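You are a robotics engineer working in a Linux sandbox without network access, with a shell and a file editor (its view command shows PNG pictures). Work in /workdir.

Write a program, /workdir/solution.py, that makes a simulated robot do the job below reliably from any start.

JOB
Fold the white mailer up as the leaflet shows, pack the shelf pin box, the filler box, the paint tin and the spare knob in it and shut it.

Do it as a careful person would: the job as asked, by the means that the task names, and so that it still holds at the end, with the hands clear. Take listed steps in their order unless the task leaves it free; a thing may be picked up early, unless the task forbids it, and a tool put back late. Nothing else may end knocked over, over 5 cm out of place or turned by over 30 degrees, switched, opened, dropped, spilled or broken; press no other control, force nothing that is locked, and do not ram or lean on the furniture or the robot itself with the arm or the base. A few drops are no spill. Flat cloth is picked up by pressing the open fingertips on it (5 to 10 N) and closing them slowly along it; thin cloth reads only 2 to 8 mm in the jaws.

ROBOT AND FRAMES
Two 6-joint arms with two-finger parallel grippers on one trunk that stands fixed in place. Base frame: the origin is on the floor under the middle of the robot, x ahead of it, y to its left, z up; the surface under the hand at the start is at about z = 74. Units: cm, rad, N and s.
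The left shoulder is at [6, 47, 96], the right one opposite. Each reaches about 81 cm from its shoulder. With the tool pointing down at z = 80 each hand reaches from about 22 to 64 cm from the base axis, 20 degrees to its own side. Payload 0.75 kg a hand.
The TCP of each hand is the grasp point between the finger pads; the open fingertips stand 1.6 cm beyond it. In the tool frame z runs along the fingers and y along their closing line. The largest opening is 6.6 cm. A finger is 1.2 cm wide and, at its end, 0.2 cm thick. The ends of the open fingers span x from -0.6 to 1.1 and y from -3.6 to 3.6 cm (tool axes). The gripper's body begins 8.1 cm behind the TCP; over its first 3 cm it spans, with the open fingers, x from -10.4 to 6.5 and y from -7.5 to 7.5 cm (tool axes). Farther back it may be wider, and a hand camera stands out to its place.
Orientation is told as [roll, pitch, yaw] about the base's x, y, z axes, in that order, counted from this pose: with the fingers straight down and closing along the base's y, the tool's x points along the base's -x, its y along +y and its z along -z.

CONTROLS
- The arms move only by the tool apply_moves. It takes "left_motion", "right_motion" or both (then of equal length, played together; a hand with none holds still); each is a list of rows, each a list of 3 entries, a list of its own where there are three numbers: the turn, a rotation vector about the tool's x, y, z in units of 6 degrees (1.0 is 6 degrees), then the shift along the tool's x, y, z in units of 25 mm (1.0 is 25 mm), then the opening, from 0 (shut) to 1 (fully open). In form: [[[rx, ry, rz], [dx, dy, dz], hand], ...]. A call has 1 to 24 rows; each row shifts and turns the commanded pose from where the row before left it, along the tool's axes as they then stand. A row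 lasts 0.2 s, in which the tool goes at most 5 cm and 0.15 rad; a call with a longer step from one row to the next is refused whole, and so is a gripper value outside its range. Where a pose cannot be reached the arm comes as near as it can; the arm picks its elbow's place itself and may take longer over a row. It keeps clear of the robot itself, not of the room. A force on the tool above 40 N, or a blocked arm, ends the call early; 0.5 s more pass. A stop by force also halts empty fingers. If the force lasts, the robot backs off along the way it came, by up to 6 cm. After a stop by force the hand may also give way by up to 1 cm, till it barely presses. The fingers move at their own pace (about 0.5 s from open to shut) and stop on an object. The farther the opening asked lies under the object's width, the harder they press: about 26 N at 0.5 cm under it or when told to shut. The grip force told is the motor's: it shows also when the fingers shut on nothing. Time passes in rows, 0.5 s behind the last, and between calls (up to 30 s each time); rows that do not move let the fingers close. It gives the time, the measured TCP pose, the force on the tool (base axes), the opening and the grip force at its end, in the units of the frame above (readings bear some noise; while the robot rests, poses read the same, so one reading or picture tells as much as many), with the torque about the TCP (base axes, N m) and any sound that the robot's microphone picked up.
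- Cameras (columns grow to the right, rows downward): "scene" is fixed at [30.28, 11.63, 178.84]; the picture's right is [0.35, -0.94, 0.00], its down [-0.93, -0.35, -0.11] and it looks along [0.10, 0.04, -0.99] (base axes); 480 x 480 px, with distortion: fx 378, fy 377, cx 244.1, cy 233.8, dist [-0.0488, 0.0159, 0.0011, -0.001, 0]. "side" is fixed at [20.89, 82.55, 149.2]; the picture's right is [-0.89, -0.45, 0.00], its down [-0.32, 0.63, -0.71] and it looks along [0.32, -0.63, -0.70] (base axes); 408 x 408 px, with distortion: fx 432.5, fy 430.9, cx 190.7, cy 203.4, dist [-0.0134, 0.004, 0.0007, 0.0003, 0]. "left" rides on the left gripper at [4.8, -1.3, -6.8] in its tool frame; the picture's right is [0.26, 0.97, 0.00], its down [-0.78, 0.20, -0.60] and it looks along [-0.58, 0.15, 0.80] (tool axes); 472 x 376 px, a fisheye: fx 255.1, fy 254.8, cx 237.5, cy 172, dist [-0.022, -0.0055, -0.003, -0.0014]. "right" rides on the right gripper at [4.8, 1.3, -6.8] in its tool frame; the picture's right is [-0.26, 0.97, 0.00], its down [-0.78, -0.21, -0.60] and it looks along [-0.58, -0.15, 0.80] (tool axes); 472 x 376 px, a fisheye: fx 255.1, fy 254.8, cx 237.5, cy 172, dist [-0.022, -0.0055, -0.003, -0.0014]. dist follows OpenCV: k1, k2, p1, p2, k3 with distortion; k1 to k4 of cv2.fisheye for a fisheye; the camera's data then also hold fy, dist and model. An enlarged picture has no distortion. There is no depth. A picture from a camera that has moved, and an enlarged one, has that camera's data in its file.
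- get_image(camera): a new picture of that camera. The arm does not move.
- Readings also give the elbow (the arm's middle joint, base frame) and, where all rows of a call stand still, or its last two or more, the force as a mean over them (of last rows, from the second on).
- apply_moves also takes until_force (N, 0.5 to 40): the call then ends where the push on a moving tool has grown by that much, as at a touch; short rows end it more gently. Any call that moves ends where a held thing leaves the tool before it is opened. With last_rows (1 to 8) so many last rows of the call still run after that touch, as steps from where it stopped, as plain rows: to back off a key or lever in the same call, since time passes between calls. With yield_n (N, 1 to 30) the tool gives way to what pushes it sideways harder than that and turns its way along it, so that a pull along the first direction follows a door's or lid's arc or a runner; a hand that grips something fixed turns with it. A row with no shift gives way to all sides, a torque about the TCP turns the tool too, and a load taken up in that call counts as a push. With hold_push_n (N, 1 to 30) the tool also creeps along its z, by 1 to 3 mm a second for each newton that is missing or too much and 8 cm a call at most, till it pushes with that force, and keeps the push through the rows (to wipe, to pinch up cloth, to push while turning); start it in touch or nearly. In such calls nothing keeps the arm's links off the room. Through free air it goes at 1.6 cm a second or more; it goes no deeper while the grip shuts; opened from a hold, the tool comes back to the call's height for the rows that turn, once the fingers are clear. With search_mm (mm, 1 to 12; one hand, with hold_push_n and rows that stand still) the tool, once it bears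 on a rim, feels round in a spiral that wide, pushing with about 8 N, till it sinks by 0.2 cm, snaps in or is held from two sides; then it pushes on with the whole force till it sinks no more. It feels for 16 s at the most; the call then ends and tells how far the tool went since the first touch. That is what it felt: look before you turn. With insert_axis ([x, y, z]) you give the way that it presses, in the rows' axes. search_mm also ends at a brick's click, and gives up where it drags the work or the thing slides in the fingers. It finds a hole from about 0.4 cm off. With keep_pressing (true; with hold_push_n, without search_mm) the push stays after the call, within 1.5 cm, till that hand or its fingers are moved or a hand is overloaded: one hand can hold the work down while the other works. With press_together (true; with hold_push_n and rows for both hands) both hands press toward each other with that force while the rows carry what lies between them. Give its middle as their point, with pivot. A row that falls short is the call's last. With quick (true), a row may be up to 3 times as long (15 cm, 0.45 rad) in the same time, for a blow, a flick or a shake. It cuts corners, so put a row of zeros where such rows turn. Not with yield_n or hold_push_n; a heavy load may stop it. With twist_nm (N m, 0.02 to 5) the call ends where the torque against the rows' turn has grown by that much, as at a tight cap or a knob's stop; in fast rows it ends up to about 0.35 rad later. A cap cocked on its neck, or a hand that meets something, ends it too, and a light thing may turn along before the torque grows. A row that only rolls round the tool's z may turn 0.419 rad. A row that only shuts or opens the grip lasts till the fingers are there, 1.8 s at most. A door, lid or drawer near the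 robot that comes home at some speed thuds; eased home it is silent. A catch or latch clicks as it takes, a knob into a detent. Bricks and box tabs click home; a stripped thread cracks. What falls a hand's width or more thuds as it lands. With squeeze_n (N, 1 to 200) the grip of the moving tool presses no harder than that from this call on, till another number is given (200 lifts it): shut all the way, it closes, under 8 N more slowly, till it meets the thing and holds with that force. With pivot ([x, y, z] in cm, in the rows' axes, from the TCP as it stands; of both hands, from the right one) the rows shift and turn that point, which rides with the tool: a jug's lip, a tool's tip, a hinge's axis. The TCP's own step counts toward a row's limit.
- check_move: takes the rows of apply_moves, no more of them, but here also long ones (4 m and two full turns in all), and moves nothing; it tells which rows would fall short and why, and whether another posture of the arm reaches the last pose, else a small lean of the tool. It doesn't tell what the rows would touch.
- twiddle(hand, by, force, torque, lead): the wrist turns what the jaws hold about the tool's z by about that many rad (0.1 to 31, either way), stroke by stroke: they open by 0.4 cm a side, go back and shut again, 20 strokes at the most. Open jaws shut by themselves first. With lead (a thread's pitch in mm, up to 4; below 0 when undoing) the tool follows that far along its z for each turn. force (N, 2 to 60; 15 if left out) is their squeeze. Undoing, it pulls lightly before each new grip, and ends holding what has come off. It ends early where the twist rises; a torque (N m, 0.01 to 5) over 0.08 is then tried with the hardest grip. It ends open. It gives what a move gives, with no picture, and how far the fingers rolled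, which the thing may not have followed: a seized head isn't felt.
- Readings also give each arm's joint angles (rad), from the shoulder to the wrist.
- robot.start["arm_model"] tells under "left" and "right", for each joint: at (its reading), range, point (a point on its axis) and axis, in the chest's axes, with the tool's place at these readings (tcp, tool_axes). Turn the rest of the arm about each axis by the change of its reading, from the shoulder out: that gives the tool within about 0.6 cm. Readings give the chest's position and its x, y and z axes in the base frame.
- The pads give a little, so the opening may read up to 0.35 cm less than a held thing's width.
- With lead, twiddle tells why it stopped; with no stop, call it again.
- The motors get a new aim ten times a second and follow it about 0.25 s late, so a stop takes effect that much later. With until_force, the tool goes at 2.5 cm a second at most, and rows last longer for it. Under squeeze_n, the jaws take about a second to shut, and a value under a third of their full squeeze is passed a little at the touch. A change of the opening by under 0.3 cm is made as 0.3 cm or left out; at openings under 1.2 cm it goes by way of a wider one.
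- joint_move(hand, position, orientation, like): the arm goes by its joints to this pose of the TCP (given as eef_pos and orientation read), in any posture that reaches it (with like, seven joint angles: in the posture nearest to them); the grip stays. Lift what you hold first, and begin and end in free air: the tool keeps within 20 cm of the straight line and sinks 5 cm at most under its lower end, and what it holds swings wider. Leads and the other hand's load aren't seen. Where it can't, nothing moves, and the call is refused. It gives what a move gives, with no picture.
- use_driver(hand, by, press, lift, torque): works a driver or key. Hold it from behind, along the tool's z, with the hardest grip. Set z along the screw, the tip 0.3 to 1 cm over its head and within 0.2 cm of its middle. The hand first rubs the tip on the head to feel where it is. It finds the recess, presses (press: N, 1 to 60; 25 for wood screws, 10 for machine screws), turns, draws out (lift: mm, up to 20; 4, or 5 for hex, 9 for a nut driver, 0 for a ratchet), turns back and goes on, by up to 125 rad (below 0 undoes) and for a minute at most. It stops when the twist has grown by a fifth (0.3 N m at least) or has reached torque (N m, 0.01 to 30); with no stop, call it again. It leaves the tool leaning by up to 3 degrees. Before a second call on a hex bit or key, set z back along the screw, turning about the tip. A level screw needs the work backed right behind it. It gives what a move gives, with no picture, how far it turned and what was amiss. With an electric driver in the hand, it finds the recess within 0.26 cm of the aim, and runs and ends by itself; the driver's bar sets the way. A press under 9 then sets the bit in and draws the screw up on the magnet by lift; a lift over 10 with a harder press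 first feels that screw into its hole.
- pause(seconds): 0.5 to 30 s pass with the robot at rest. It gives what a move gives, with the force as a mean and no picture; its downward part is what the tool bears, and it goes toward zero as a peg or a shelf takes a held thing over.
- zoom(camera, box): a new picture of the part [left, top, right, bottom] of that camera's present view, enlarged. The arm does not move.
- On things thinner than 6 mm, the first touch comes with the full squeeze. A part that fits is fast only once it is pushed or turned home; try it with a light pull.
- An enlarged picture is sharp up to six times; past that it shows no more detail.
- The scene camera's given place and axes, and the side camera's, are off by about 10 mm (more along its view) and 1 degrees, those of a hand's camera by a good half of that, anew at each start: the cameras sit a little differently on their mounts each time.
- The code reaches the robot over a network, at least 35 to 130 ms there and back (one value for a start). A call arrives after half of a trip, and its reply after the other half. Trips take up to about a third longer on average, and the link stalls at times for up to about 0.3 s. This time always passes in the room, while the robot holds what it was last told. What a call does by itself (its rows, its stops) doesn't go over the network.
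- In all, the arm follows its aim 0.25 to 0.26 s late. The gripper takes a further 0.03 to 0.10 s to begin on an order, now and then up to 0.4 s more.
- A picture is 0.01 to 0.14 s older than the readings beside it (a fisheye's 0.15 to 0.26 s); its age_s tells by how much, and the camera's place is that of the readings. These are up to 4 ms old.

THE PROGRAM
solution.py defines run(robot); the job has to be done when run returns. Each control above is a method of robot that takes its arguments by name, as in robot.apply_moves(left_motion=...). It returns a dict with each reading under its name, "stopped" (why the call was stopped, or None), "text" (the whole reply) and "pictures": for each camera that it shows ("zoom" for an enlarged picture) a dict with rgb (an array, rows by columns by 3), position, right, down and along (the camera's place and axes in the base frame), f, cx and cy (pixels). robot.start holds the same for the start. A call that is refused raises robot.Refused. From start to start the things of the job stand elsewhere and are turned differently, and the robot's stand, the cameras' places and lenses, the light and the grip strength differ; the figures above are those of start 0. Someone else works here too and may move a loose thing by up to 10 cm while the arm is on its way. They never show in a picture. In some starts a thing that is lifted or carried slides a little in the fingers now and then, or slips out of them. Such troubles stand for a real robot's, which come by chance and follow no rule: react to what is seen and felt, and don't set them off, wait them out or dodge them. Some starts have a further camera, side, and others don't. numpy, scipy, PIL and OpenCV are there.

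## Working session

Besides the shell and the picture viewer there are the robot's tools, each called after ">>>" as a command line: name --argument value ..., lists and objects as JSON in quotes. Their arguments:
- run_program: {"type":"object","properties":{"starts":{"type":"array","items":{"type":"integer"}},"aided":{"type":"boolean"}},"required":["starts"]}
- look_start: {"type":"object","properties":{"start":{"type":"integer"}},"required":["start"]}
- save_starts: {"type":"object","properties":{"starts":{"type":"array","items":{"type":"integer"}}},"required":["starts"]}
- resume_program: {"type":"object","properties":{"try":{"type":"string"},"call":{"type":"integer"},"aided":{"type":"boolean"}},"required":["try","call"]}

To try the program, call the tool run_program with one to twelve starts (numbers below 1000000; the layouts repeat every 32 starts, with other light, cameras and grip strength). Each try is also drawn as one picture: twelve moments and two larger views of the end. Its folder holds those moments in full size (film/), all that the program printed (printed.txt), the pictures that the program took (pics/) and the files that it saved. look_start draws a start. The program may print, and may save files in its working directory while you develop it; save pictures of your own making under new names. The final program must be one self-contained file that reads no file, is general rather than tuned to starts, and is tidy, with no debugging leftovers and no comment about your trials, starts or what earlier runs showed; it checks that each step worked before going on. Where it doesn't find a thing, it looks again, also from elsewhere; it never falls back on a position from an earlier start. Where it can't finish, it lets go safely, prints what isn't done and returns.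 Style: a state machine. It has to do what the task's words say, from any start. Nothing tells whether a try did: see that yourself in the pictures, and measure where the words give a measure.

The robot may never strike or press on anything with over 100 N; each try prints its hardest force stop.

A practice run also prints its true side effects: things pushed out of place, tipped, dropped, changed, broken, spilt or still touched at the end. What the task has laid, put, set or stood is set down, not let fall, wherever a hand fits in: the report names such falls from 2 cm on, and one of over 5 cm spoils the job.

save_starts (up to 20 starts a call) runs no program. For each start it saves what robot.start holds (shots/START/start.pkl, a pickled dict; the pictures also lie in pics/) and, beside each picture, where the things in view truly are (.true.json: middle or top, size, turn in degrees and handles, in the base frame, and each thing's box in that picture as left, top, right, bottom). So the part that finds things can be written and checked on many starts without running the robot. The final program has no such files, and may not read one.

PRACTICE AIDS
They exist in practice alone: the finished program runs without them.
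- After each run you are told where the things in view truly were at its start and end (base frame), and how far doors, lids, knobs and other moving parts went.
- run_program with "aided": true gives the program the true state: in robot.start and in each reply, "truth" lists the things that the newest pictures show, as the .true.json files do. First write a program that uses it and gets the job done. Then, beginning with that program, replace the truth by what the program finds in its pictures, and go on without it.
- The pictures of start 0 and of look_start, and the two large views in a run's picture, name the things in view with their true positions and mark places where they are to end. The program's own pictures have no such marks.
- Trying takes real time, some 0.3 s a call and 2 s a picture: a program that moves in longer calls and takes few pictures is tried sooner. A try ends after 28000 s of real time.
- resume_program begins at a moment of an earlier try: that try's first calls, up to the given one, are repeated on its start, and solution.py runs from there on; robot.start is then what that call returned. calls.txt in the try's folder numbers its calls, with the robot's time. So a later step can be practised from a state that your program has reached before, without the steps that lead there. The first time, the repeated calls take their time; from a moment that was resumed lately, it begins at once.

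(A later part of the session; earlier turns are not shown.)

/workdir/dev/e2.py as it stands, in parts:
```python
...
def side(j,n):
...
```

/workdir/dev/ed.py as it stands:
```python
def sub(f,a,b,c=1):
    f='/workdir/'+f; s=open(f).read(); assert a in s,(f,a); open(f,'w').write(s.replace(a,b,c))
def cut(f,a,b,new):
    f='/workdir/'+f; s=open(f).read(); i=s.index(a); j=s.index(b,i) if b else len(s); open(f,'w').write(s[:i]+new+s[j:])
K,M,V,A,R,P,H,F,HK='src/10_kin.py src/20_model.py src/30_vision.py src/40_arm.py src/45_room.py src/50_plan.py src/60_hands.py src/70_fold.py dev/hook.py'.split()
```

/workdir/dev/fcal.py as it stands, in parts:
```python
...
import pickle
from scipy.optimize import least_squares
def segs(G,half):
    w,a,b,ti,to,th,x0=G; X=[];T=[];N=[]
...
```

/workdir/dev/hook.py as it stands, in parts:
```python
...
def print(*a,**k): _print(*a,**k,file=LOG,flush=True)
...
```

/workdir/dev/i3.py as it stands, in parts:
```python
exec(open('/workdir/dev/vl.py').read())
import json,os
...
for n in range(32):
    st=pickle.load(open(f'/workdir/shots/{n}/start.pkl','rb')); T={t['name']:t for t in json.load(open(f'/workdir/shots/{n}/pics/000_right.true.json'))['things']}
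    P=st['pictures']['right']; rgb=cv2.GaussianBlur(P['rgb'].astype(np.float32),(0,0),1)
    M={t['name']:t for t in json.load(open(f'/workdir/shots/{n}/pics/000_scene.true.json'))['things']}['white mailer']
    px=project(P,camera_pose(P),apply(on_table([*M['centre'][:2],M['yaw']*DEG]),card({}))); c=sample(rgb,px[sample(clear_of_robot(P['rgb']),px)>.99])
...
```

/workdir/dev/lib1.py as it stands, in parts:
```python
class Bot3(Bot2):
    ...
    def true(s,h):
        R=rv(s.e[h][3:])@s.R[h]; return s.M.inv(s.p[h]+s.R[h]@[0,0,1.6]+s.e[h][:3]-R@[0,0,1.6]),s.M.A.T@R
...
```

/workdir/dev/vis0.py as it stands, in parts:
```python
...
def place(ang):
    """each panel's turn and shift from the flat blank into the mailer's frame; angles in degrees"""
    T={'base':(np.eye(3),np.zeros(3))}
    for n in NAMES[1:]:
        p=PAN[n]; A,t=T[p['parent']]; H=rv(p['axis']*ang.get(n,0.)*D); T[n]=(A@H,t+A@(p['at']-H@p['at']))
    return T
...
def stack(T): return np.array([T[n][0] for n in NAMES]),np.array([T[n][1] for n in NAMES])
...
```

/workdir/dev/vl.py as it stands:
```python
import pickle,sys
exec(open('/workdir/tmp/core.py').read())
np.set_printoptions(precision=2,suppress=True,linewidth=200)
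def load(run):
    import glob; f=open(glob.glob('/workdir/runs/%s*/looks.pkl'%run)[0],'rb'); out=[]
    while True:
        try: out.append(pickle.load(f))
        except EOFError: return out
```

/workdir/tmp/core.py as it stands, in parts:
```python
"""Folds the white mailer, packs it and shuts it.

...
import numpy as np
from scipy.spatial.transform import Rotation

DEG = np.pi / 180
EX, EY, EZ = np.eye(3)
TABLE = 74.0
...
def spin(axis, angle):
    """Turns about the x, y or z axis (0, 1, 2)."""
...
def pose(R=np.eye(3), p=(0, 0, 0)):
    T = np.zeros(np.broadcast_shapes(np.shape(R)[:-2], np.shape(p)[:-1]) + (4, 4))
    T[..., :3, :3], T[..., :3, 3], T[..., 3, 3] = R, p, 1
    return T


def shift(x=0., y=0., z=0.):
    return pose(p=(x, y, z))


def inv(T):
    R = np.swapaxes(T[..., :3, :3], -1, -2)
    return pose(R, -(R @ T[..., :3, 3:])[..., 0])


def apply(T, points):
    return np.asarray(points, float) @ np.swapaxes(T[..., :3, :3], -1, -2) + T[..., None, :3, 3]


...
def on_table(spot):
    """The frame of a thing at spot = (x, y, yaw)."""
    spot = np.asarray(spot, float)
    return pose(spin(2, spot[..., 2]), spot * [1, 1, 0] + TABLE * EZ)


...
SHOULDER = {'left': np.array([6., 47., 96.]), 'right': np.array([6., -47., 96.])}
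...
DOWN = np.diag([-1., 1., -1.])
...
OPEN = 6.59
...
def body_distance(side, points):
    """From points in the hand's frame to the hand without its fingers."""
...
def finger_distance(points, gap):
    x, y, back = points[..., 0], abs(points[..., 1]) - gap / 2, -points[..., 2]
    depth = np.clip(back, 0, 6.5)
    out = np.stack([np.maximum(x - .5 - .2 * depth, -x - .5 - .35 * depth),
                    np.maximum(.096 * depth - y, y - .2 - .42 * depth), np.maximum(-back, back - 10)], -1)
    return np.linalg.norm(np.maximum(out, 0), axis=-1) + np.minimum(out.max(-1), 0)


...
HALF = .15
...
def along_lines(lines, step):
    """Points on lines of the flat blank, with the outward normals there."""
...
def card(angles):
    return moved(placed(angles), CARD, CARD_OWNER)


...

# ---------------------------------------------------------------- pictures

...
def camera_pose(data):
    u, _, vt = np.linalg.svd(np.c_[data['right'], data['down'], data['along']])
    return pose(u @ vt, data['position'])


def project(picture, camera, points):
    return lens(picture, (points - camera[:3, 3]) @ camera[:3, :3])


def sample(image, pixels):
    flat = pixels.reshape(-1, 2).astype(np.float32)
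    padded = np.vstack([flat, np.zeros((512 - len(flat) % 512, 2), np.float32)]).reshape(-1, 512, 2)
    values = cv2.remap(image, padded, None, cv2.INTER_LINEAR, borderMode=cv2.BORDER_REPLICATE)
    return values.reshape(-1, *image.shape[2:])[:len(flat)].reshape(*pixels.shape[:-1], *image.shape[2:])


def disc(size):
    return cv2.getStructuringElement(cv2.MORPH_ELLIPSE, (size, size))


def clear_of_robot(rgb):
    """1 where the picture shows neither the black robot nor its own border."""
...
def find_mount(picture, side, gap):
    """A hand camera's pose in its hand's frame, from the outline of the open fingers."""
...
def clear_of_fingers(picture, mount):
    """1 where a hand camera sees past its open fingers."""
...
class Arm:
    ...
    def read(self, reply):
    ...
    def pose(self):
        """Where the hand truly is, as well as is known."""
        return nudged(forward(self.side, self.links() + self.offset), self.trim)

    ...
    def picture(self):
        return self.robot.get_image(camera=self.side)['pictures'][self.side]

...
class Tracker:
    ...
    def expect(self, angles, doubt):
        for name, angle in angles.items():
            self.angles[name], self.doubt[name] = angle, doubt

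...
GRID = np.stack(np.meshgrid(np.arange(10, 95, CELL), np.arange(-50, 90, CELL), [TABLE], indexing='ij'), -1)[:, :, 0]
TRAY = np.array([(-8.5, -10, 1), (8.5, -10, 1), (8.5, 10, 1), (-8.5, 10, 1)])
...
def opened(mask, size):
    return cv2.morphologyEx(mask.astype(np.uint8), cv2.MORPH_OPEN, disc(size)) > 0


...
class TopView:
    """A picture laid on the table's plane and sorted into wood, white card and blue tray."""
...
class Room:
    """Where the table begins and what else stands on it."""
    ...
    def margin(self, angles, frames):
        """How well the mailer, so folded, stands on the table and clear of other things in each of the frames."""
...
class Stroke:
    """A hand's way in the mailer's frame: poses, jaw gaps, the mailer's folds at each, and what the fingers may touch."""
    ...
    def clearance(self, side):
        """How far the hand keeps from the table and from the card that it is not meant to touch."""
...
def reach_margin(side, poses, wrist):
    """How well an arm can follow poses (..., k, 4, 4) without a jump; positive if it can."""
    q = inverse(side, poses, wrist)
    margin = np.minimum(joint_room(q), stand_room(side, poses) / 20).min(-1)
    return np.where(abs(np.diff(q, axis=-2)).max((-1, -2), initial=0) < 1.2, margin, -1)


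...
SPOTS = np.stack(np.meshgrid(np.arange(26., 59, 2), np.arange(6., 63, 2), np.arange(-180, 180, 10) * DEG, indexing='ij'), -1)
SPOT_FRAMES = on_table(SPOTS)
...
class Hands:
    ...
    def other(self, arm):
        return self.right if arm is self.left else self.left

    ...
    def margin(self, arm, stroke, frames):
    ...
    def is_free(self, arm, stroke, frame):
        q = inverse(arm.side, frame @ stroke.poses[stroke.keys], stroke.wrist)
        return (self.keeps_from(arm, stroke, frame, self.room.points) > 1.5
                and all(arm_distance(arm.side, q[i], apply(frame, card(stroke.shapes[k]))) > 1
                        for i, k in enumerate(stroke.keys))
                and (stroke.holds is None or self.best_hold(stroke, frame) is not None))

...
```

```bash
cd /workdir; cat > src/75_pack.py <<'E'


# ---------------------------------------------------------------- the things to pack

GROUND = TABLE + .3    # about where things stand: on the table, in the tray or in the mailer
COMPASS = np.c_[np.cos(np.arange(24) * 15 * DEG), np.sin(np.arange(24) * 15 * DEG)]


class Item:
    """A thing to pack. Its frame lies under its middle, with x along it; sizes lists the ways in which it can lie."""

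    def __init__(self, name, sizes, slot, colours, level):
        self.name, self.sizes, self.colours, self.level = name, sizes, colours, level
        self.slot = pose(spin(2, np.pi / 2), (*slot, 2 * HALF))
        self.size, self.frame, self.packed = sizes[0], None, False

    def outline(self, size=None):
        length, width, height = size or self.size
        ring = COMPASS if length == width else COMPASS / abs(COMPASS).max(1, keepdims=True)
        return np.vstack([np.insert(ring * [length / 2, width / 2], 2, z, 1) for z in (0, height)])

    def turns(self):
        """The turns about the upright that leave its shape as it is."""
        return pose(spin(2, np.arange(0, 360, 20 if self.size[0] == self.size[1] else 180) * DEG))

    def grips(self):
        """The hand's possible poses in the thing's frame."""
        turns = [spin(2, turn * DEG) @ spin(0, aside * DEG) @ spin(1, lean * DEG) @ DOWN
                 for turn in range(0, 360, 30 if self.size[0] == self.size[1] else 180)
                 for aside in ((0,) if self.size[0] == self.size[1] else (-7, 0, 7)) for lean in range(-40, 41, 8)]
        return [pose(R, max(1, self.size[2] - 1.2) * EZ + .4 * R[:, 2]) for R in turns]

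    def blobs(self, picture, white, clear):
        """The outlines of the patches that have this thing's colour."""
        rgb = np.log(cv2.GaussianBlur(picture['rgb'].astype(np.float32), (0, 0), 1.2) / white + .03)
        level = rgb.mean(2) - np.percentile(rgb.mean(2), 90)
        for mask in self.colours(rgb[..., 0] - rgb[..., 2], rgb[..., 1] - rgb[..., ::2].mean(2), level):
            mask = cv2.morphologyEx((mask * clear).astype(np.uint8), cv2.MORPH_CLOSE, disc(3))
            cv2.drawContours(mask, [c for c in cv2.findContours(mask, cv2.RETR_LIST, cv2.CHAIN_APPROX_NONE)[0] if len(c) < 100], -1, 1, 3)
            count, labels, stats, _ = cv2.connectedComponentsWithStats(opened(mask, 9).astype(np.uint8))
            for k in range(1, count):
                if 120 < stats[k, 4] < 15000 and self.level[0] < np.median(level[labels == k]) < self.level[1]:
                    yield np.argwhere(labels == k)[:, ::-1]

    def find(self, picture, camera, white, clear):
        """Fits the thing's silhouette to each such patch and takes the best fit, if there is a good one."""
        table, fits = project(picture, camera, GRID).reshape(-1, 2), []
        for blob in self.blobs(picture, white, clear):
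            start = GRID.reshape(-1, 3)[np.linalg.norm(table - blob.mean(0), axis=1).argmin()]
            extent, scale = (blob @ COMPASS.T).max(0), np.linalg.norm(start - camera[:3, 3]) / picture['f']
            if not .3 < len(blob) * scale ** 2 / (self.sizes[0][0] * self.sizes[0][1]) < 2.2:
                continue
            for size, yaw in itertools.product(self.sizes, (0, .8, 1.6, 2.4)):
                def frame(z):
                    return pose(spin(2, yaw + z[2]), (start[0] + z[0], start[1] + z[1], GROUND + z[3]))

                def misfit(z):
                    pixels = project(picture, camera, apply(frame(z), self.outline(size)))
                    return np.r_[((pixels @ COMPASS.T).max(0) - extent) * scale, 1.5 * z[3]]
                fit = least_squares(misfit, np.zeros(4), max_nfev=15)
                fits.append((np.sqrt(fit.cost / 12) + .08 * (size != self.sizes[0]), size, frame(fit.x)))
        error, size, frame = min(fits, key=lambda fit: fit[0], default=(np.inf, None, None))
        if error < .4:
            self.size, self.frame, self.error = size, frame, error
        return error < .4


class Knob(Item):
    """Stands on its wide head, with its narrow foot up."""

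    def outline(self, size=None):
        points = super().outline(size)
        if (size or self.size) == self.sizes[0]:
            points = np.where(points[:, 2:] > 0, points * [.57, .57, 1], points + .55 * EZ)
        return points


def make_items():
    def plain(warm, green, level):
        return (warm > -.12) & (abs(green) < .12) & ((warm < .32) | (level < -1.5))

    return [Item('paint tin', [(3.5, 3.5, 2.2), (3.5, 2.2, 3.5)], (-.6, -1.4), lambda *c: [plain(*c)], (-.75, 9)),
            Knob('spare knob', [(3, 3, 2.2), (2.8, 2.2, 2.7)], (-.6, 2.5), lambda *c: [plain(*c), plain(*c) & (c[2] < -1.3)], (-9, -.75)),
            Item('filler box', [(7.2, 2.4, 1.8), (7.2, 1.8, 2.4)], (-4.6, .4), lambda warm, green, _: [warm - 4 * green > .6], (-9, 9)),
            Item('shelf pin box', [(5.2, 3.6, 2), (5.2, 2, 3.6)], (4, .8), lambda _, green, __: [green > .17], (-9, 9))]
E
python - <<'E'
exec(open('/workdir/dev/ed.py').read())
sub(K,"from scipy.spatial.transform","from scipy.optimize import least_squares\nfrom scipy.spatial.transform")
E
echo "PK='src/75_pack.py'; LD='src/78_lid.py'; J='src/80_job.py'" >> dev/ed.py
cat src/[1-8]*.py > tmp/core.py
cat > dev/i4.py <<'E'
exec(open('/workdir/dev/vl.py').read())
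import json,os,time
t0=time.time()
for n in range(32):
    st=pickle.load(open(f'/workdir/shots/{n}/start.pkl','rb')); T={t['name']:t for t in json.load(open(f'/workdir/shots/{n}/pics/000_scene.true.json'))['things']}
    P=st['pictures']['right']; rgb=P['rgb'].astype(np.float32); M=T['white mailer']; cam=camera_pose(P)
    px=project(P,cam,apply(on_table([*M['centre'][:2],M['yaw']*DEG]),card({}))); c=sample(rgb,px[sample(clear_of_robot(P['rgb']),px)>.99])
    if len(c)<50: continue
    w=c[np.argsort(c[:,0]/c[:,2])[:len(c)//2]].mean(0); out='%2d'%n; clear=clear_of_fingers(P,find_mount(P,'right',6.59))
    for it in make_items():
        t=T[it.name]; vis=(sample(clear,project(P,cam,apply(on_table([*t['centre'][:2],t['yaw']*DEG]),it.outline()*1.2)))>.99).mean()
        if it.find(P,cam,w,clear): out+=' | %.1f e%.2f %+.1f %+.1f %3.0f%s'%(vis,it.error,*(it.frame[:2,3]-t['centre'][:2]),(np.arctan2(it.frame[1,0],it.frame[0,0])/DEG-t['yaw']+90)%180-90 if 'box' in it.name else 0,'S' if it.size!=it.sizes[0] else ' ')
        else: out+=' | %.1f %20s'%(vis,'')
    print(out)
print(time.time()-t0)
E
OMP_NUM_THREADS=1 python dev/i4.py
```

```text
 0 | 1.0 e0.28 +1.9 -1.6   0  | 1.0 e0.09 +1.7 -1.6   0  | 1.0 e0.11 +1.8 -1.8  -0  | 1.0 e0.18 +2.1 -1.8  -0 
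 1 | 1.0 e0.24 +2.0 +0.5   0  | 1.0 e0.09 +1.3 +0.4   0  | 0.0                      | 0.0                     
 2 | 0.9 e0.15 +1.8 +0.3   0  | 1.0 e0.11 +1.8 +0.5   0  | 0.6 e0.20 +1.6 +0.8   1  | 1.0 e0.16 +1.4 +0.6  -3 
 3 | 1.0 e0.32 +0.0 +0.8   0S | 1.0 e0.15 -0.0 +0.8   0  | 1.0 e0.10 +0.0 +0.2  -1  | 1.0 e0.20 +0.5 +0.4  -2 
 4 | 1.0 e0.20 +0.9 -0.6   0  | 1.0 e0.13 +1.5 -0.8   0  | 1.0 e0.08 +2.1 -0.2   4  | 1.0 e0.15 +1.2 +0.1   8 
 5 | 1.0 e0.24 -0.3 -3.4   0  | 1.0 e0.12 -0.2 -3.3   0  | 1.0 e0.09 +0.0 -3.5  -1  | 1.0 e0.10 -0.1 -3.3   1 
 6 | 1.0 e0.20 +1.6 -1.7   0  | 1.0 e0.07 +1.8 -1.1   0  | 1.0 e0.17 +1.4 -0.8   6  | 1.0 e0.12 +0.7 -1.3   2 
 7 | 1.0 e0.18 +2.0 -2.1   0  | 1.0 e0.09 +2.2 -2.1   0  | 1.0 e0.07 +2.4 -2.4   1  | 1.0 e0.24 +2.4 -2.2   2 
 8 | 1.0 e0.30 -0.2 -2.9   0  | 1.0 e0.14 -0.4 -2.6   0  | 1.0 e0.08 -0.3 -2.2  -3  | 1.0 e0.09 -0.5 -2.6  -2 
 9 | 1.0 e0.10 -0.0 -0.5   0  | 1.0 e0.12 -0.5 -0.1   0  | 0.7 e0.35 -0.4 -0.5  -1  | 0.3                     
10 | 1.0 e0.09 -2.3 -1.0   0  | 1.0 e0.11 -2.3 -1.2   0  | 1.0 e0.11 -1.7 -0.8   2  | 1.0 e0.13 -1.8 -0.8  -3 
11 | 1.0 e0.24 +2.2 +0.5   0  | 1.0 e0.15 +2.0 +0.9   0  | 1.0 e0.05 +1.6 +0.5   3  | 1.0 e0.15 +1.8 +0.3   2 
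12 | 1.0 e0.17 +1.4 +0.8   0  | 1.0 e0.09 +0.7 +0.4   0  | 0.3                      | 0.9 e0.15 +1.9 -0.0   6 
13 | 1.0 e0.30 +47.3 +15.5   0  | 1.0 e0.11 -1.5 -0.8   0  | 1.0 e0.14 -1.5 -0.4   1  | 1.0 e0.23 -2.0 -0.4  -2S
14 | 0.6 e0.37 -0.5 +0.1   0  | 0.5 e0.21 -1.1 +0.4   0  | 1.0 e0.13 -0.6 +0.4  -1  | 1.0 e0.25 -0.5 +0.5   2 
15 | 0.4 e0.31 +1.2 -0.4   0  | 1.0 e0.07 +0.8 -0.2   0  | 1.0 e0.09 +0.9 -0.3  -0  | 1.0 e0.22 +0.8 -0.3   1 
16 | 1.0 e0.24 +0.3 -0.6   0  | 1.0 e0.07 +0.2 -0.3   0  | 0.6                      | 1.0 e0.18 +0.3 -0.5  -0 
17 | 1.0 e0.32 -1.4 -0.7   0  | 1.0 e0.10 -1.1 -1.1   0  | 1.0 e0.12 -0.9 -0.3   6  | 1.0 e0.23 -1.7 +0.0   5S
18 | 1.0 e0.22 -0.0 +0.6   0  | 1.0 e0.09 -0.2 +0.7   0  | 0.7 e0.38 +0.8 +0.4  -5  | 1.0 e0.24 +0.2 +0.8  -4 
19 | 0.5                      | 1.0 e0.09 -2.5 +0.8   0  | 1.0 e0.14 -2.5 +1.0  -2  | 0.1                     
21 | 1.0 e0.06 -2.5 +1.3   0  | 1.0 e0.17 -2.9 +1.4   0  | 1.0 e0.19 -2.1 +1.0  -2  | 1.0 e0.21 -2.2 +1.0   0 
22 | 1.0 e0.28 +0.0 +1.9   0  | 0.0                      | 1.0 e0.22 -0.6 +1.9  -5  | 1.0 e0.13 -0.5 +1.6  -4 
23 | 1.0 e0.30 -1.6 -0.6   0  | 1.0 e0.07 -1.7 -0.5   0  | 1.0 e0.16 -1.8 -0.4   3  | 1.0 e0.10 -1.9 -0.4   0 
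24 | 1.0 e0.25 -1.3 +3.0   0  | 1.0 e0.06 -1.9 +3.4   0  | 1.0 e0.17 -1.7 +2.7   3  | 1.0 e0.24 -1.3 +2.3   4 
25 | 1.0 e0.25 +0.3 +1.2   0  | 0.6 e0.25 -15.5 -1.1   0  | 1.0 e0.12 +0.1 +1.1  -0  | 1.0 e0.21 +0.3 +1.0   1 
26 | 1.0 e0.26 -0.2 +0.3   0  | 1.0 e0.16 -0.2 +0.7   0  | 0.6                      | 1.0 e0.08 -0.6 +0.2  -0 
27 | 1.0 e0.17 +0.4 -0.3   0  | 0.6 e0.10 +0.0 +0.3   0  | 1.0 e0.21 +0.2 -0.1   1  | 1.0 e0.29 +0.3 -0.3   2 
28 | 1.0 e0.08 +0.1 -0.6   0  | 1.0 e0.15 +0.6 -0.7   0  | 1.0 e0.12 +0.7 -0.2   3  | 1.0 e0.11 +0.4 +0.1   1 
29 | 1.0 e0.27 -0.0 +0.2   0  | 1.0 e0.12 +0.0 -0.0   0  | 1.0 e0.14 +0.5 -0.2   2  | 1.0 e0.29 +0.8 +0.0   3 
30 | 1.0 e0.27 -0.1 +1.5   0  | 1.0 e0.10 -0.3 +1.7   0  | 1.0 e0.08 -0.1 +1.5  -1  | 1.0 e0.18 -0.1 +1.2  -1 
21.17728567123413
```

```bash
cd /workdir; python - <<'E'
exec(open('/workdir/dev/ed.py').read())
sub(PK,'def find(self, picture, camera, white, clear):','def find(self, picture, camera, white, clear, near):')
sub(PK,'takes the best fit, if there is a good one.','takes the best and nearest fit, if there is a good one.')
sub(PK,"((pixels @ COMPASS.T).max(0) - extent) * scale, 1.5 * z[3]]","((pixels @ COMPASS.T).max(0) + z[4] - extent) * scale, 1.5 * z[3], .3 * z[4]]")
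sub(PK,"np.zeros(4), max_nfev","np.zeros(5), max_nfev")
sub(PK,"fits.append((np.sqrt(fit.cost / 12) + .08 * (size != self.sizes[0]), size, frame(fit.x)))","odd = .12 * (size != self.sizes[0]) + .006 * np.linalg.norm(start[:2] - near[:2])\n                fits.append((np.sqrt(fit.cost / 12) + odd, size, frame(fit.x)))")
open('/workdir/'+PK,'a').write('''

def pick_poses(frames, grip):
    """Where the hand looks from, where it grips and how far it lifts."""
    at = frames @ grip
    return np.stack([at @ shift(z=-6.5), at, shift(z=7) @ at], -3)


class Packer(Folder):

    def place_strokes(self, item, side):
        """The ways in which a hand can lower the thing into its slot."""
        others = [apply(other.slot, other.outline()) for other in self.items if other.packed]
        strokes, gap = [], item.size[1] + .5
        for grip in item.grips():
            T = item.slot @ grip
            stroke = Stroke([shift(0, -5, 10) @ T, shift(z=7.5) @ T, T], gap, self.box.angles, ('floor',), grip=grip)
            stroke.ease = min([stroke.clearance(side) - .5] + [finger_distance(apply(inv(T), p), gap).min() + .5 for p in others])
            if stroke.ease > 0:
                strokes.append(stroke)
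        return strokes

    def clutter(self, item):
        """Points on everything around the thing."""
        rim = along_lines([np.vstack([TRAY, TRAY[:1]])[:, :2] * .97], 1)[0] + 1.25 * EZ
        return np.vstack([apply(on_table(self.room.tray), rim), self.room.tall, apply(self.box.frame, card(self.box.angles))]
                         + [apply(other.frame, other.outline()) for other in self.items if other is not item and other.frame is not None])

    def pick_ease(self, arm, item, frames, grip):
        """How well the arm can take the thing so from each of the frames; negative if it cannot."""
        poses = pick_poses(frames, grip)
        ease = np.minimum(reach_margin(arm.side, poses, 1) - .03, .25) * 4
        if (ease > 0).any():
            near = apply(inv(poses[ease > 0][:, 1]), self.clutter(item))
            room = np.minimum(finger_distance(near, min(OPEN, item.size[1] + 2)).min(-1), body_distance(arm.side, near).min(-1) - 1)
            ease[ease > 0] = np.minimum(ease[ease > 0], room)
        return ease

    def best_transfer(self, arm, item, frames):
        """For the thing in each of the frames, the ease of the arm's best way to pack it, and that way's stroke and pick."""
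        best = [(0, None, None)] * len(frames)
        for stroke in self.place_strokes(item, arm.side):
            ease = min(4 * (self.margin(arm, stroke, self.box.frame) - .03), .3 + stroke.ease)
            if ease > 0 and self.is_free(arm, stroke, self.box.frame):
                ways = frames[:, None] @ item.turns()
                picks = self.pick_ease(arm, item, ways, stroke.grip)
                for k, turn in enumerate(picks.argmax(1)):
                    both = min(ease, picks[k, turn])
                    if both > 0 and both + .3 * stroke.ease > best[k][0]:
                        best[k] = (both + .3 * stroke.ease, stroke, ways[k, turn])
        return best

    def relay(self, item):
        """Where one hand can set the thing down for the other to pack: the first arm, its pick, its grip and that place."""
        spots = np.stack(np.meshgrid(np.arange(self.room.front + 6, 50, 3), np.arange(-14, 24, 3), np.arange(0, 180, 30) * DEG), -1).reshape(-1, 3)
        if item.size[0] == item.size[1]:
            spots = spots[::6]
        frames = shift(z=GROUND - TABLE) @ on_table(spots)
        room = np.linalg.norm(spots[:, None, :2] - self.clutter(item)[:, :2], axis=-1).min(1) - item.size[0] / 2
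        middle = np.max([np.linalg.norm(spots[:, :2] - shoulder[:2], axis=1) for shoulder in SHOULDER.values()], 0)
        frames = frames[room > 1.2][np.argsort(middle[room > 1.2])[:60]]
        for giver in (self.right, self.left):
            taken = np.array([way[0] for way in self.best_transfer(self.other(giver), item, frames)])
            places, plans = frames[taken > 0, None] @ item.turns(), []
            for grip in item.grips() if len(places) else ():
                picks = self.pick_ease(giver, item, item.frame @ item.turns(), grip)
                if picks.max() > 0:
                    ease = np.minimum(self.pick_ease(giver, item, places, grip), np.minimum(taken[taken > 0, None], picks.max()))
                    plans.append((ease.max() * (1 - 3 * abs(grip[2, 1])), item.frame @ item.turns()[picks.argmax()], grip, places.reshape(-1, 4, 4)[ease.argmax()]))
            ease, *plan = max(plans, key=lambda plan: plan[0], default=(0,))
            if ease > 0:
                return giver, *plan
        return None
''')
E
cat src/[1-8]*.py > tmp/core.py
cat > dev/off.py <<'E'
exec(open('/workdir/dev/vl.py').read())
import json,os,time
FORMED={'front':89,'back':89,**{k+' '+n:v for n in 'LR' for k,v in(('outer',90),('top',88),('inner',92),('front ear',90),('back ear',90))}}
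def job(n,cls,angles={}):
    st=pickle.load(open(f'/workdir/shots/{n}/start.pkl','rb')); T={t['name']:t for t in json.load(open(f'/workdir/shots/{n}/pics/000_scene.true.json'))['things']}
    r=type('R',(),dict(start=st))(); j=cls(r); P=st['pictures']['scene']; M=T['white mailer']; j.box.x[:3]=[*M['centre'][:2],M['yaw']*DEG]
    j.room=Room(TopView(P,camera_pose(P)),j.box.spot,j.box.angles); j.box.expect(angles,1); j.items=make_items()
    for it in j.items: t=T[it.name]; it.frame=shift(z=.4)@on_table([*t['centre'][:2],t['yaw']*DEG])
    if 'shallow blue tray' in T: t=T['shallow blue tray']; j.room.tray=np.array([*t['centre'][:2],t['yaw']*DEG])
    return j
E
cat > dev/p1.py <<'E'
exec(open('/workdir/dev/off.py').read())
j=job(29,Packer,FORMED)
for it in j.items:
    S=j.place_strokes(it,'left'); it.packed=True
    print(it.name,len(S),' '.join('%.0f@%.0f/%.0f:%.1f'%(np.arccos(-T[2,2])/DEG,np.arctan2(-T[1,2],-T[0,2])/DEG,np.arctan2(T[1,0],T[0,0])/DEG,s.ease) for s in S for T in [s.poses[-1]]))
E
OMP_NUM_THREADS=1 python dev/p1.py
```

```text
paint tin 3 0@-180/90:0.1 8@-90/90:0.8 0@-180/120:0.1
spare knob 6 32@-120/60:0.1 24@-90/90:0.1 32@-90/90:1.1 40@-90/90:0.0 24@-60/120:0.3 32@-60/120:0.1
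filler box 1 17@-67/88:0.0
shelf pin box 1 17@-113/92:0.1
```

```bash
cd /workdir; python - <<'E'
exec(open('/workdir/dev/ed.py').read())
sub(PK,"(-4.6, .4)","(-4.2, .4)"); sub(PK,"(4, .8)","(3.6, .5)"); sub(PK,"(-.6, -1.4)","(-.6, -1.3)"); sub(PK,"(-.6, 2.5)","(-.6, 2.4)")
sub(PK,"range(-40, 41, 8)","range(-40, 41, 5)"); sub(PK,"range(0, 360, 30 if self.size[0] == self.size[1] else 180)\n","range(0, 360, 20 if self.size[0] == self.size[1] else 180)\n")
sub(PK,"T = item.slot @ grip\n","T = shift(z=.2) @ item.slot @ grip\n")
sub(PK,"stroke.clearance(side) - .5]","stroke.clearance(side) - .3]")
E
cat src/[1-8]*.py > tmp/core.py
cat >> dev/p1.py <<'E'
def where(j):
    it=j.items; out={}
    for arm in(j.right,j.left):
        w=np.where(j.room.margin(j.box.angles,SPOT_FRAMES)>0,.35,-1)
        for i in it:
            g=w>.05
            if g.any(): w[g]=np.minimum(w[g],np.max([j.margin(arm,s,SPOT_FRAMES[g]) for s in j.place_strokes(i,arm.side)],0))
        S=SPOTS[w>.05]; out[arm.side]=S
    return out
for n in(29,18,5,26):
    j=job(n,Packer,FORMED)
    for k,S in where(j).items():
        print(n,k,len(S),' '.join('%d:%d'%(y,(S[:,2]/DEG).round().tolist().count(y)) for y in range(-180,180,30)),len(S) and (S.min(0)[:2],S.max(0)[:2]))
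E
time OMP_NUM_THREADS=1 python dev/p1.py
```

```text
paint tin 13 25@-90/-90:0.2 20@-90/-90:0.1 0@-180/50:0.0 0@-180/70:0.0 5@-110/70:0.3 10@-110/70:0.1 0@-180/90:0.2 5@-90/90:1.0 10@-90/90:1.0 15@-90/90:0.4 0@-180/110:0.6 5@-70/110:0.3 0@-180/130:0.1
spare knob 14 30@-130/50:0.3 25@-110/70:0.3 30@-110/70:0.5 35@-110/70:0.2 25@-90/90:0.7 30@-90/90:1.2 35@-90/90:1.1 40@-90/90:0.5 20@-70/110:0.1 25@-70/110:0.6 30@-70/110:0.5 35@-70/110:0.2 25@-50/130:0.1 30@-50/130:0.1
filler box 8 36@-80/-95:0.1 31@-78/-94:0.2 12@-55/89:0.0 17@-66/88:0.2 21@-71/87:0.2 26@-75/87:0.2 10@-90/90:0.1 15@-90/90:0.1
shelf pin box 6 36@-100/-85:0.2 31@-102/-86:0.2 15@-90/90:0.1 17@-114/92:0.2 21@-109/93:0.2 26@-105/93:0.2
29 right 24 -180:0 -150:0 -120:0 -90:0 -60:1 -30:3 0:6 30:0 60:0 90:0 120:0 150:0 (array([38.,  6.]), array([48., 12.]))
29 left 8100 -180:303 -150:269 -120:213 -90:213 -60:261 -30:245 0:244 30:185 60:161 90:223 120:186 150:238 (array([36.,  6.]), array([58., 62.]))
18 right 0 -180:0 -150:0 -120:0 -90:0 -60:0 -30:0 0:0 30:0 60:0 90:0 120:0 150:0 0
18 left 7492 -180:260 -150:202 -120:169 -90:161 -60:212 -30:206 0:242 30:200 60:196 90:241 120:199 150:222 (array([32., 12.]), array([58., 62.]))
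5 right 0 -180:0 -150:0 -120:0 -90:0 -60:0 -30:0 0:0 30:0 60:0 90:0 120:0 150:0 0
5 left 8535 -180:298 -150:229 -120:186 -90:181 -60:225 -30:238 0:293 30:250 60:213 90:255 120:225 150:273 (array([30.,  6.]), array([58., 62.]))
26 right 127 -180:0 -150:0 -120:0 -90:0 -60:6 -30:16 0:21 30:2 60:0 90:0 120:0 150:0 (array([32.,  6.]), array([48., 14.]))
26 left 9981 -180:356 -150:293 -120:214 -90:224 -60:243 -30:272 0:321 30:266 60:245 90:312 120:285 150:314 (array([30.,  6.]), array([58., 62.]))
real	0m38.113s
user	0m36.169s
sys	0m1.920s
```

```bash
cd /workdir; cat > dev/p2.py <<'E'
exec(open('/workdir/dev/off.py').read())
for n in eval(sys.argv[1]):
    j=job(n,Packer,FORMED); t0=time.time(); ok=(j.room.margin(j.box.angles,SPOT_FRAMES)>.5)&(abs(SPOTS[...,2]+90*DEG)<.01)&(SPOTS[...,0]>=40)&(SPOTS[...,0]<=44)&(SPOTS[...,1]>=float(sys.argv[2]))
    S=SPOTS[ok]; j.box.x[:3]=S[S[:,1].argmin()]; out='%2d box %s tray %s front %d'%(n,j.box.x[:2],j.room.tray[:2].round(),j.room.front)
    for it in j.items:
        d=[(j.best_transfer(a,it,it.frame[None])[0][0],a.side[0]) for a in(j.left,j.right)]
        if max(d)[0]>0: out+=' | %s %.1f'%max(d)[::-1]
        else:
            r=j.relay(it); out+=' | '+('NONE' if r is None else 'via %s %s'%(r[0].side[0],r[3][:2,3].round()))
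        it.packed=True; it.frame=None
    print(out,'%.0fs'%(time.time()-t0),flush=True)
E
export OMP_NUM_THREADS=1; (timeout 500 python dev/p2.py "range(0,16)" 10 > tmp/o1.txt 2>&1 &); timeout 500 python dev/p2.py "range(16,32)" 10; sleep 10; cat tmp/o1.txt
```

```text
16 box [40. 10.] tray [ 40. -13.] front 29 | NONE | r 0.1 | NONE | l 0.3 12s
17 box [40. 10.] tray [ 36. -22.] front 20 | via r [30. -2.] | r 0.1 | via r [32. -5.] | via r [30. -5.] 73s
18 box [40. 24.] tray [46. -2.] front 25 | l 0.3 | via r [32.  1.] | via r [32.  1.] | l 0.3 66s
19 box [40. 10.] tray [ 29. -15.] front 17 | via r [32. -2.] | r 0.1 | l 0.3 | via r [26.  1.] 23s
20 box [40. 18.] tray [47. -6.] front 30 | via r [45. -2.] | via r [48. -5.] | via r [42. -5.] | via r [45. -2.] 31s
21 box [44. 10.] tray [ 47. -20.] front 26 | NONE | NONE | NONE | NONE 11s
22 box [40. 10.] tray [ 36. -18.] front 25 | l 0.2 | l 0.5 | via r [ 34. -14.] | via r [ 38. -11.] 7s
23 box [40. 18.] tray [38. -7.] front 20 | l 0.6 | l 0.4 | via r [29.  4.] | l 0.1 6s
24 box [44. 12.] tray [ 43. -13.] front 27 | via r [34.  1.] | via r [34.  1.] | l 0.5 | via r [ 36. -11.] 42s
25 box [44. 14.] tray [ 48. -12.] front 31 | via r [38.  1.] | l 0.9 | NONE | via r [38. -2.] 14s
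26 box [40. 10.] tray [ 37. -25.] front 22 | via r [32. -2.] | r 0.1 | via r [32. -5.] | via r [32. -5.] 78s
27 box [42. 20.] tray [39. -3.] front 24 | l 0.9 | l 0.9 | via r [34. -5.] | l 0.4 7s
28 box [44. 22.] tray [40. -3.] front 22 | l 1.2 | l 1.0 | via r [37. -2.] | l 0.4 10s
29 box [44. 12.] tray [ 45. -13.] front 28 | via r [34.  1.] | l 0.8 | via r [34. -2.] | via r [34. -5.] 31s
30 box [40. 10.] tray [ 45. -14.] front 30 | via r [36. -2.] | r 0.1 | NONE | via r [ 40. -11.] 15s
31 box [44. 18.] tray [48. -6.] front 30 | via r [36.  7.] | via r [36.  7.] | l 0.5 | l 0.1 32s
 0 box [40. 18.] tray [39. -7.] front 28 | l 0.4 | l 0.5 | l 0.3 | via r [38. -2.] 11s
 1 box [40. 12.] tray [29. -6.] front 18 | l 0.4 | l 0.4 | l 0.3 | NONE 6s
 2 box [40. 16.] tray [ 41. -12.] front 24 | via r [30.  1.] | l 0.5 | via r [30.  1.] | via r [30.  1.] 42s
 3 box [42. 12.] tray [ 38. -10.] front 23 | l 0.6 | l 0.8 | via r [29.  4.] | via r [35. -5.] 9s
 4 box [40. 10.] tray [ 46. -17.] front 29 | via r [35. -2.] | r 0.1 | NONE | via r [35. -5.] 23s
 5 box [42. 20.] tray [40. -3.] front 22 | l 1.0 | l 0.8 | l 0.5 | via r [40.  1.] 10s
 6 box [44. 16.] tray [45. -6.] front 27 | l 0.6 | via r [34.  4.] | via r [40. -8.] | l 0.4 50s
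 7 box [40. 12.] tray [ 39. -11.] front 21 | l 0.4 | l 0.5 | via r [28.  1.] | via r [34. -8.] 11s
 8 box [40. 16.] tray [46. -8.] front 32 | via r [38.  4.] | via r [41.  4.] | l 0.1 | via r [41. -8.] 19s
 9 box [40. 12.] tray [ 50. -18.] front 33 | via r [40. -5.] | via r [40. -5.] | via r [40. -2.] | via r [40. -8.] 47s
10 box [40. 16.] tray [ 51. -10.] front 31 | via r [38.  1.] | via r [38. -2.] | via r [38.  1.] | via r [38. -2.] 36s
11 box [42. 10.] tray [ 39. -13.] front 21 | via r [34.  1.] | via r [28.  1.] | l 0.1 | via r [36. -8.] 65s
12 box [40. 10.] tray [ 36. -18.] front 21 | via r [30. -2.] | l 0.5 | via r [30. -2.] | via r [30. -5.] 53s
13 box [44. 12.] tray [36. -8.] front 23 | l 1.1 | l 0.9 | via r [ 35. -11.] | l 0.5 8s
14 box [40. 24.] tray [48. -5.] front 28 | l 0.3 | l 0.5 | l 0.2 | via r [34.  1.] 8s
15 box [40. 10.] tray [ 33. -12.] front 20 | l 0.4 | l 0.4 | via r [29.  1.] | l 0.2 7s
```

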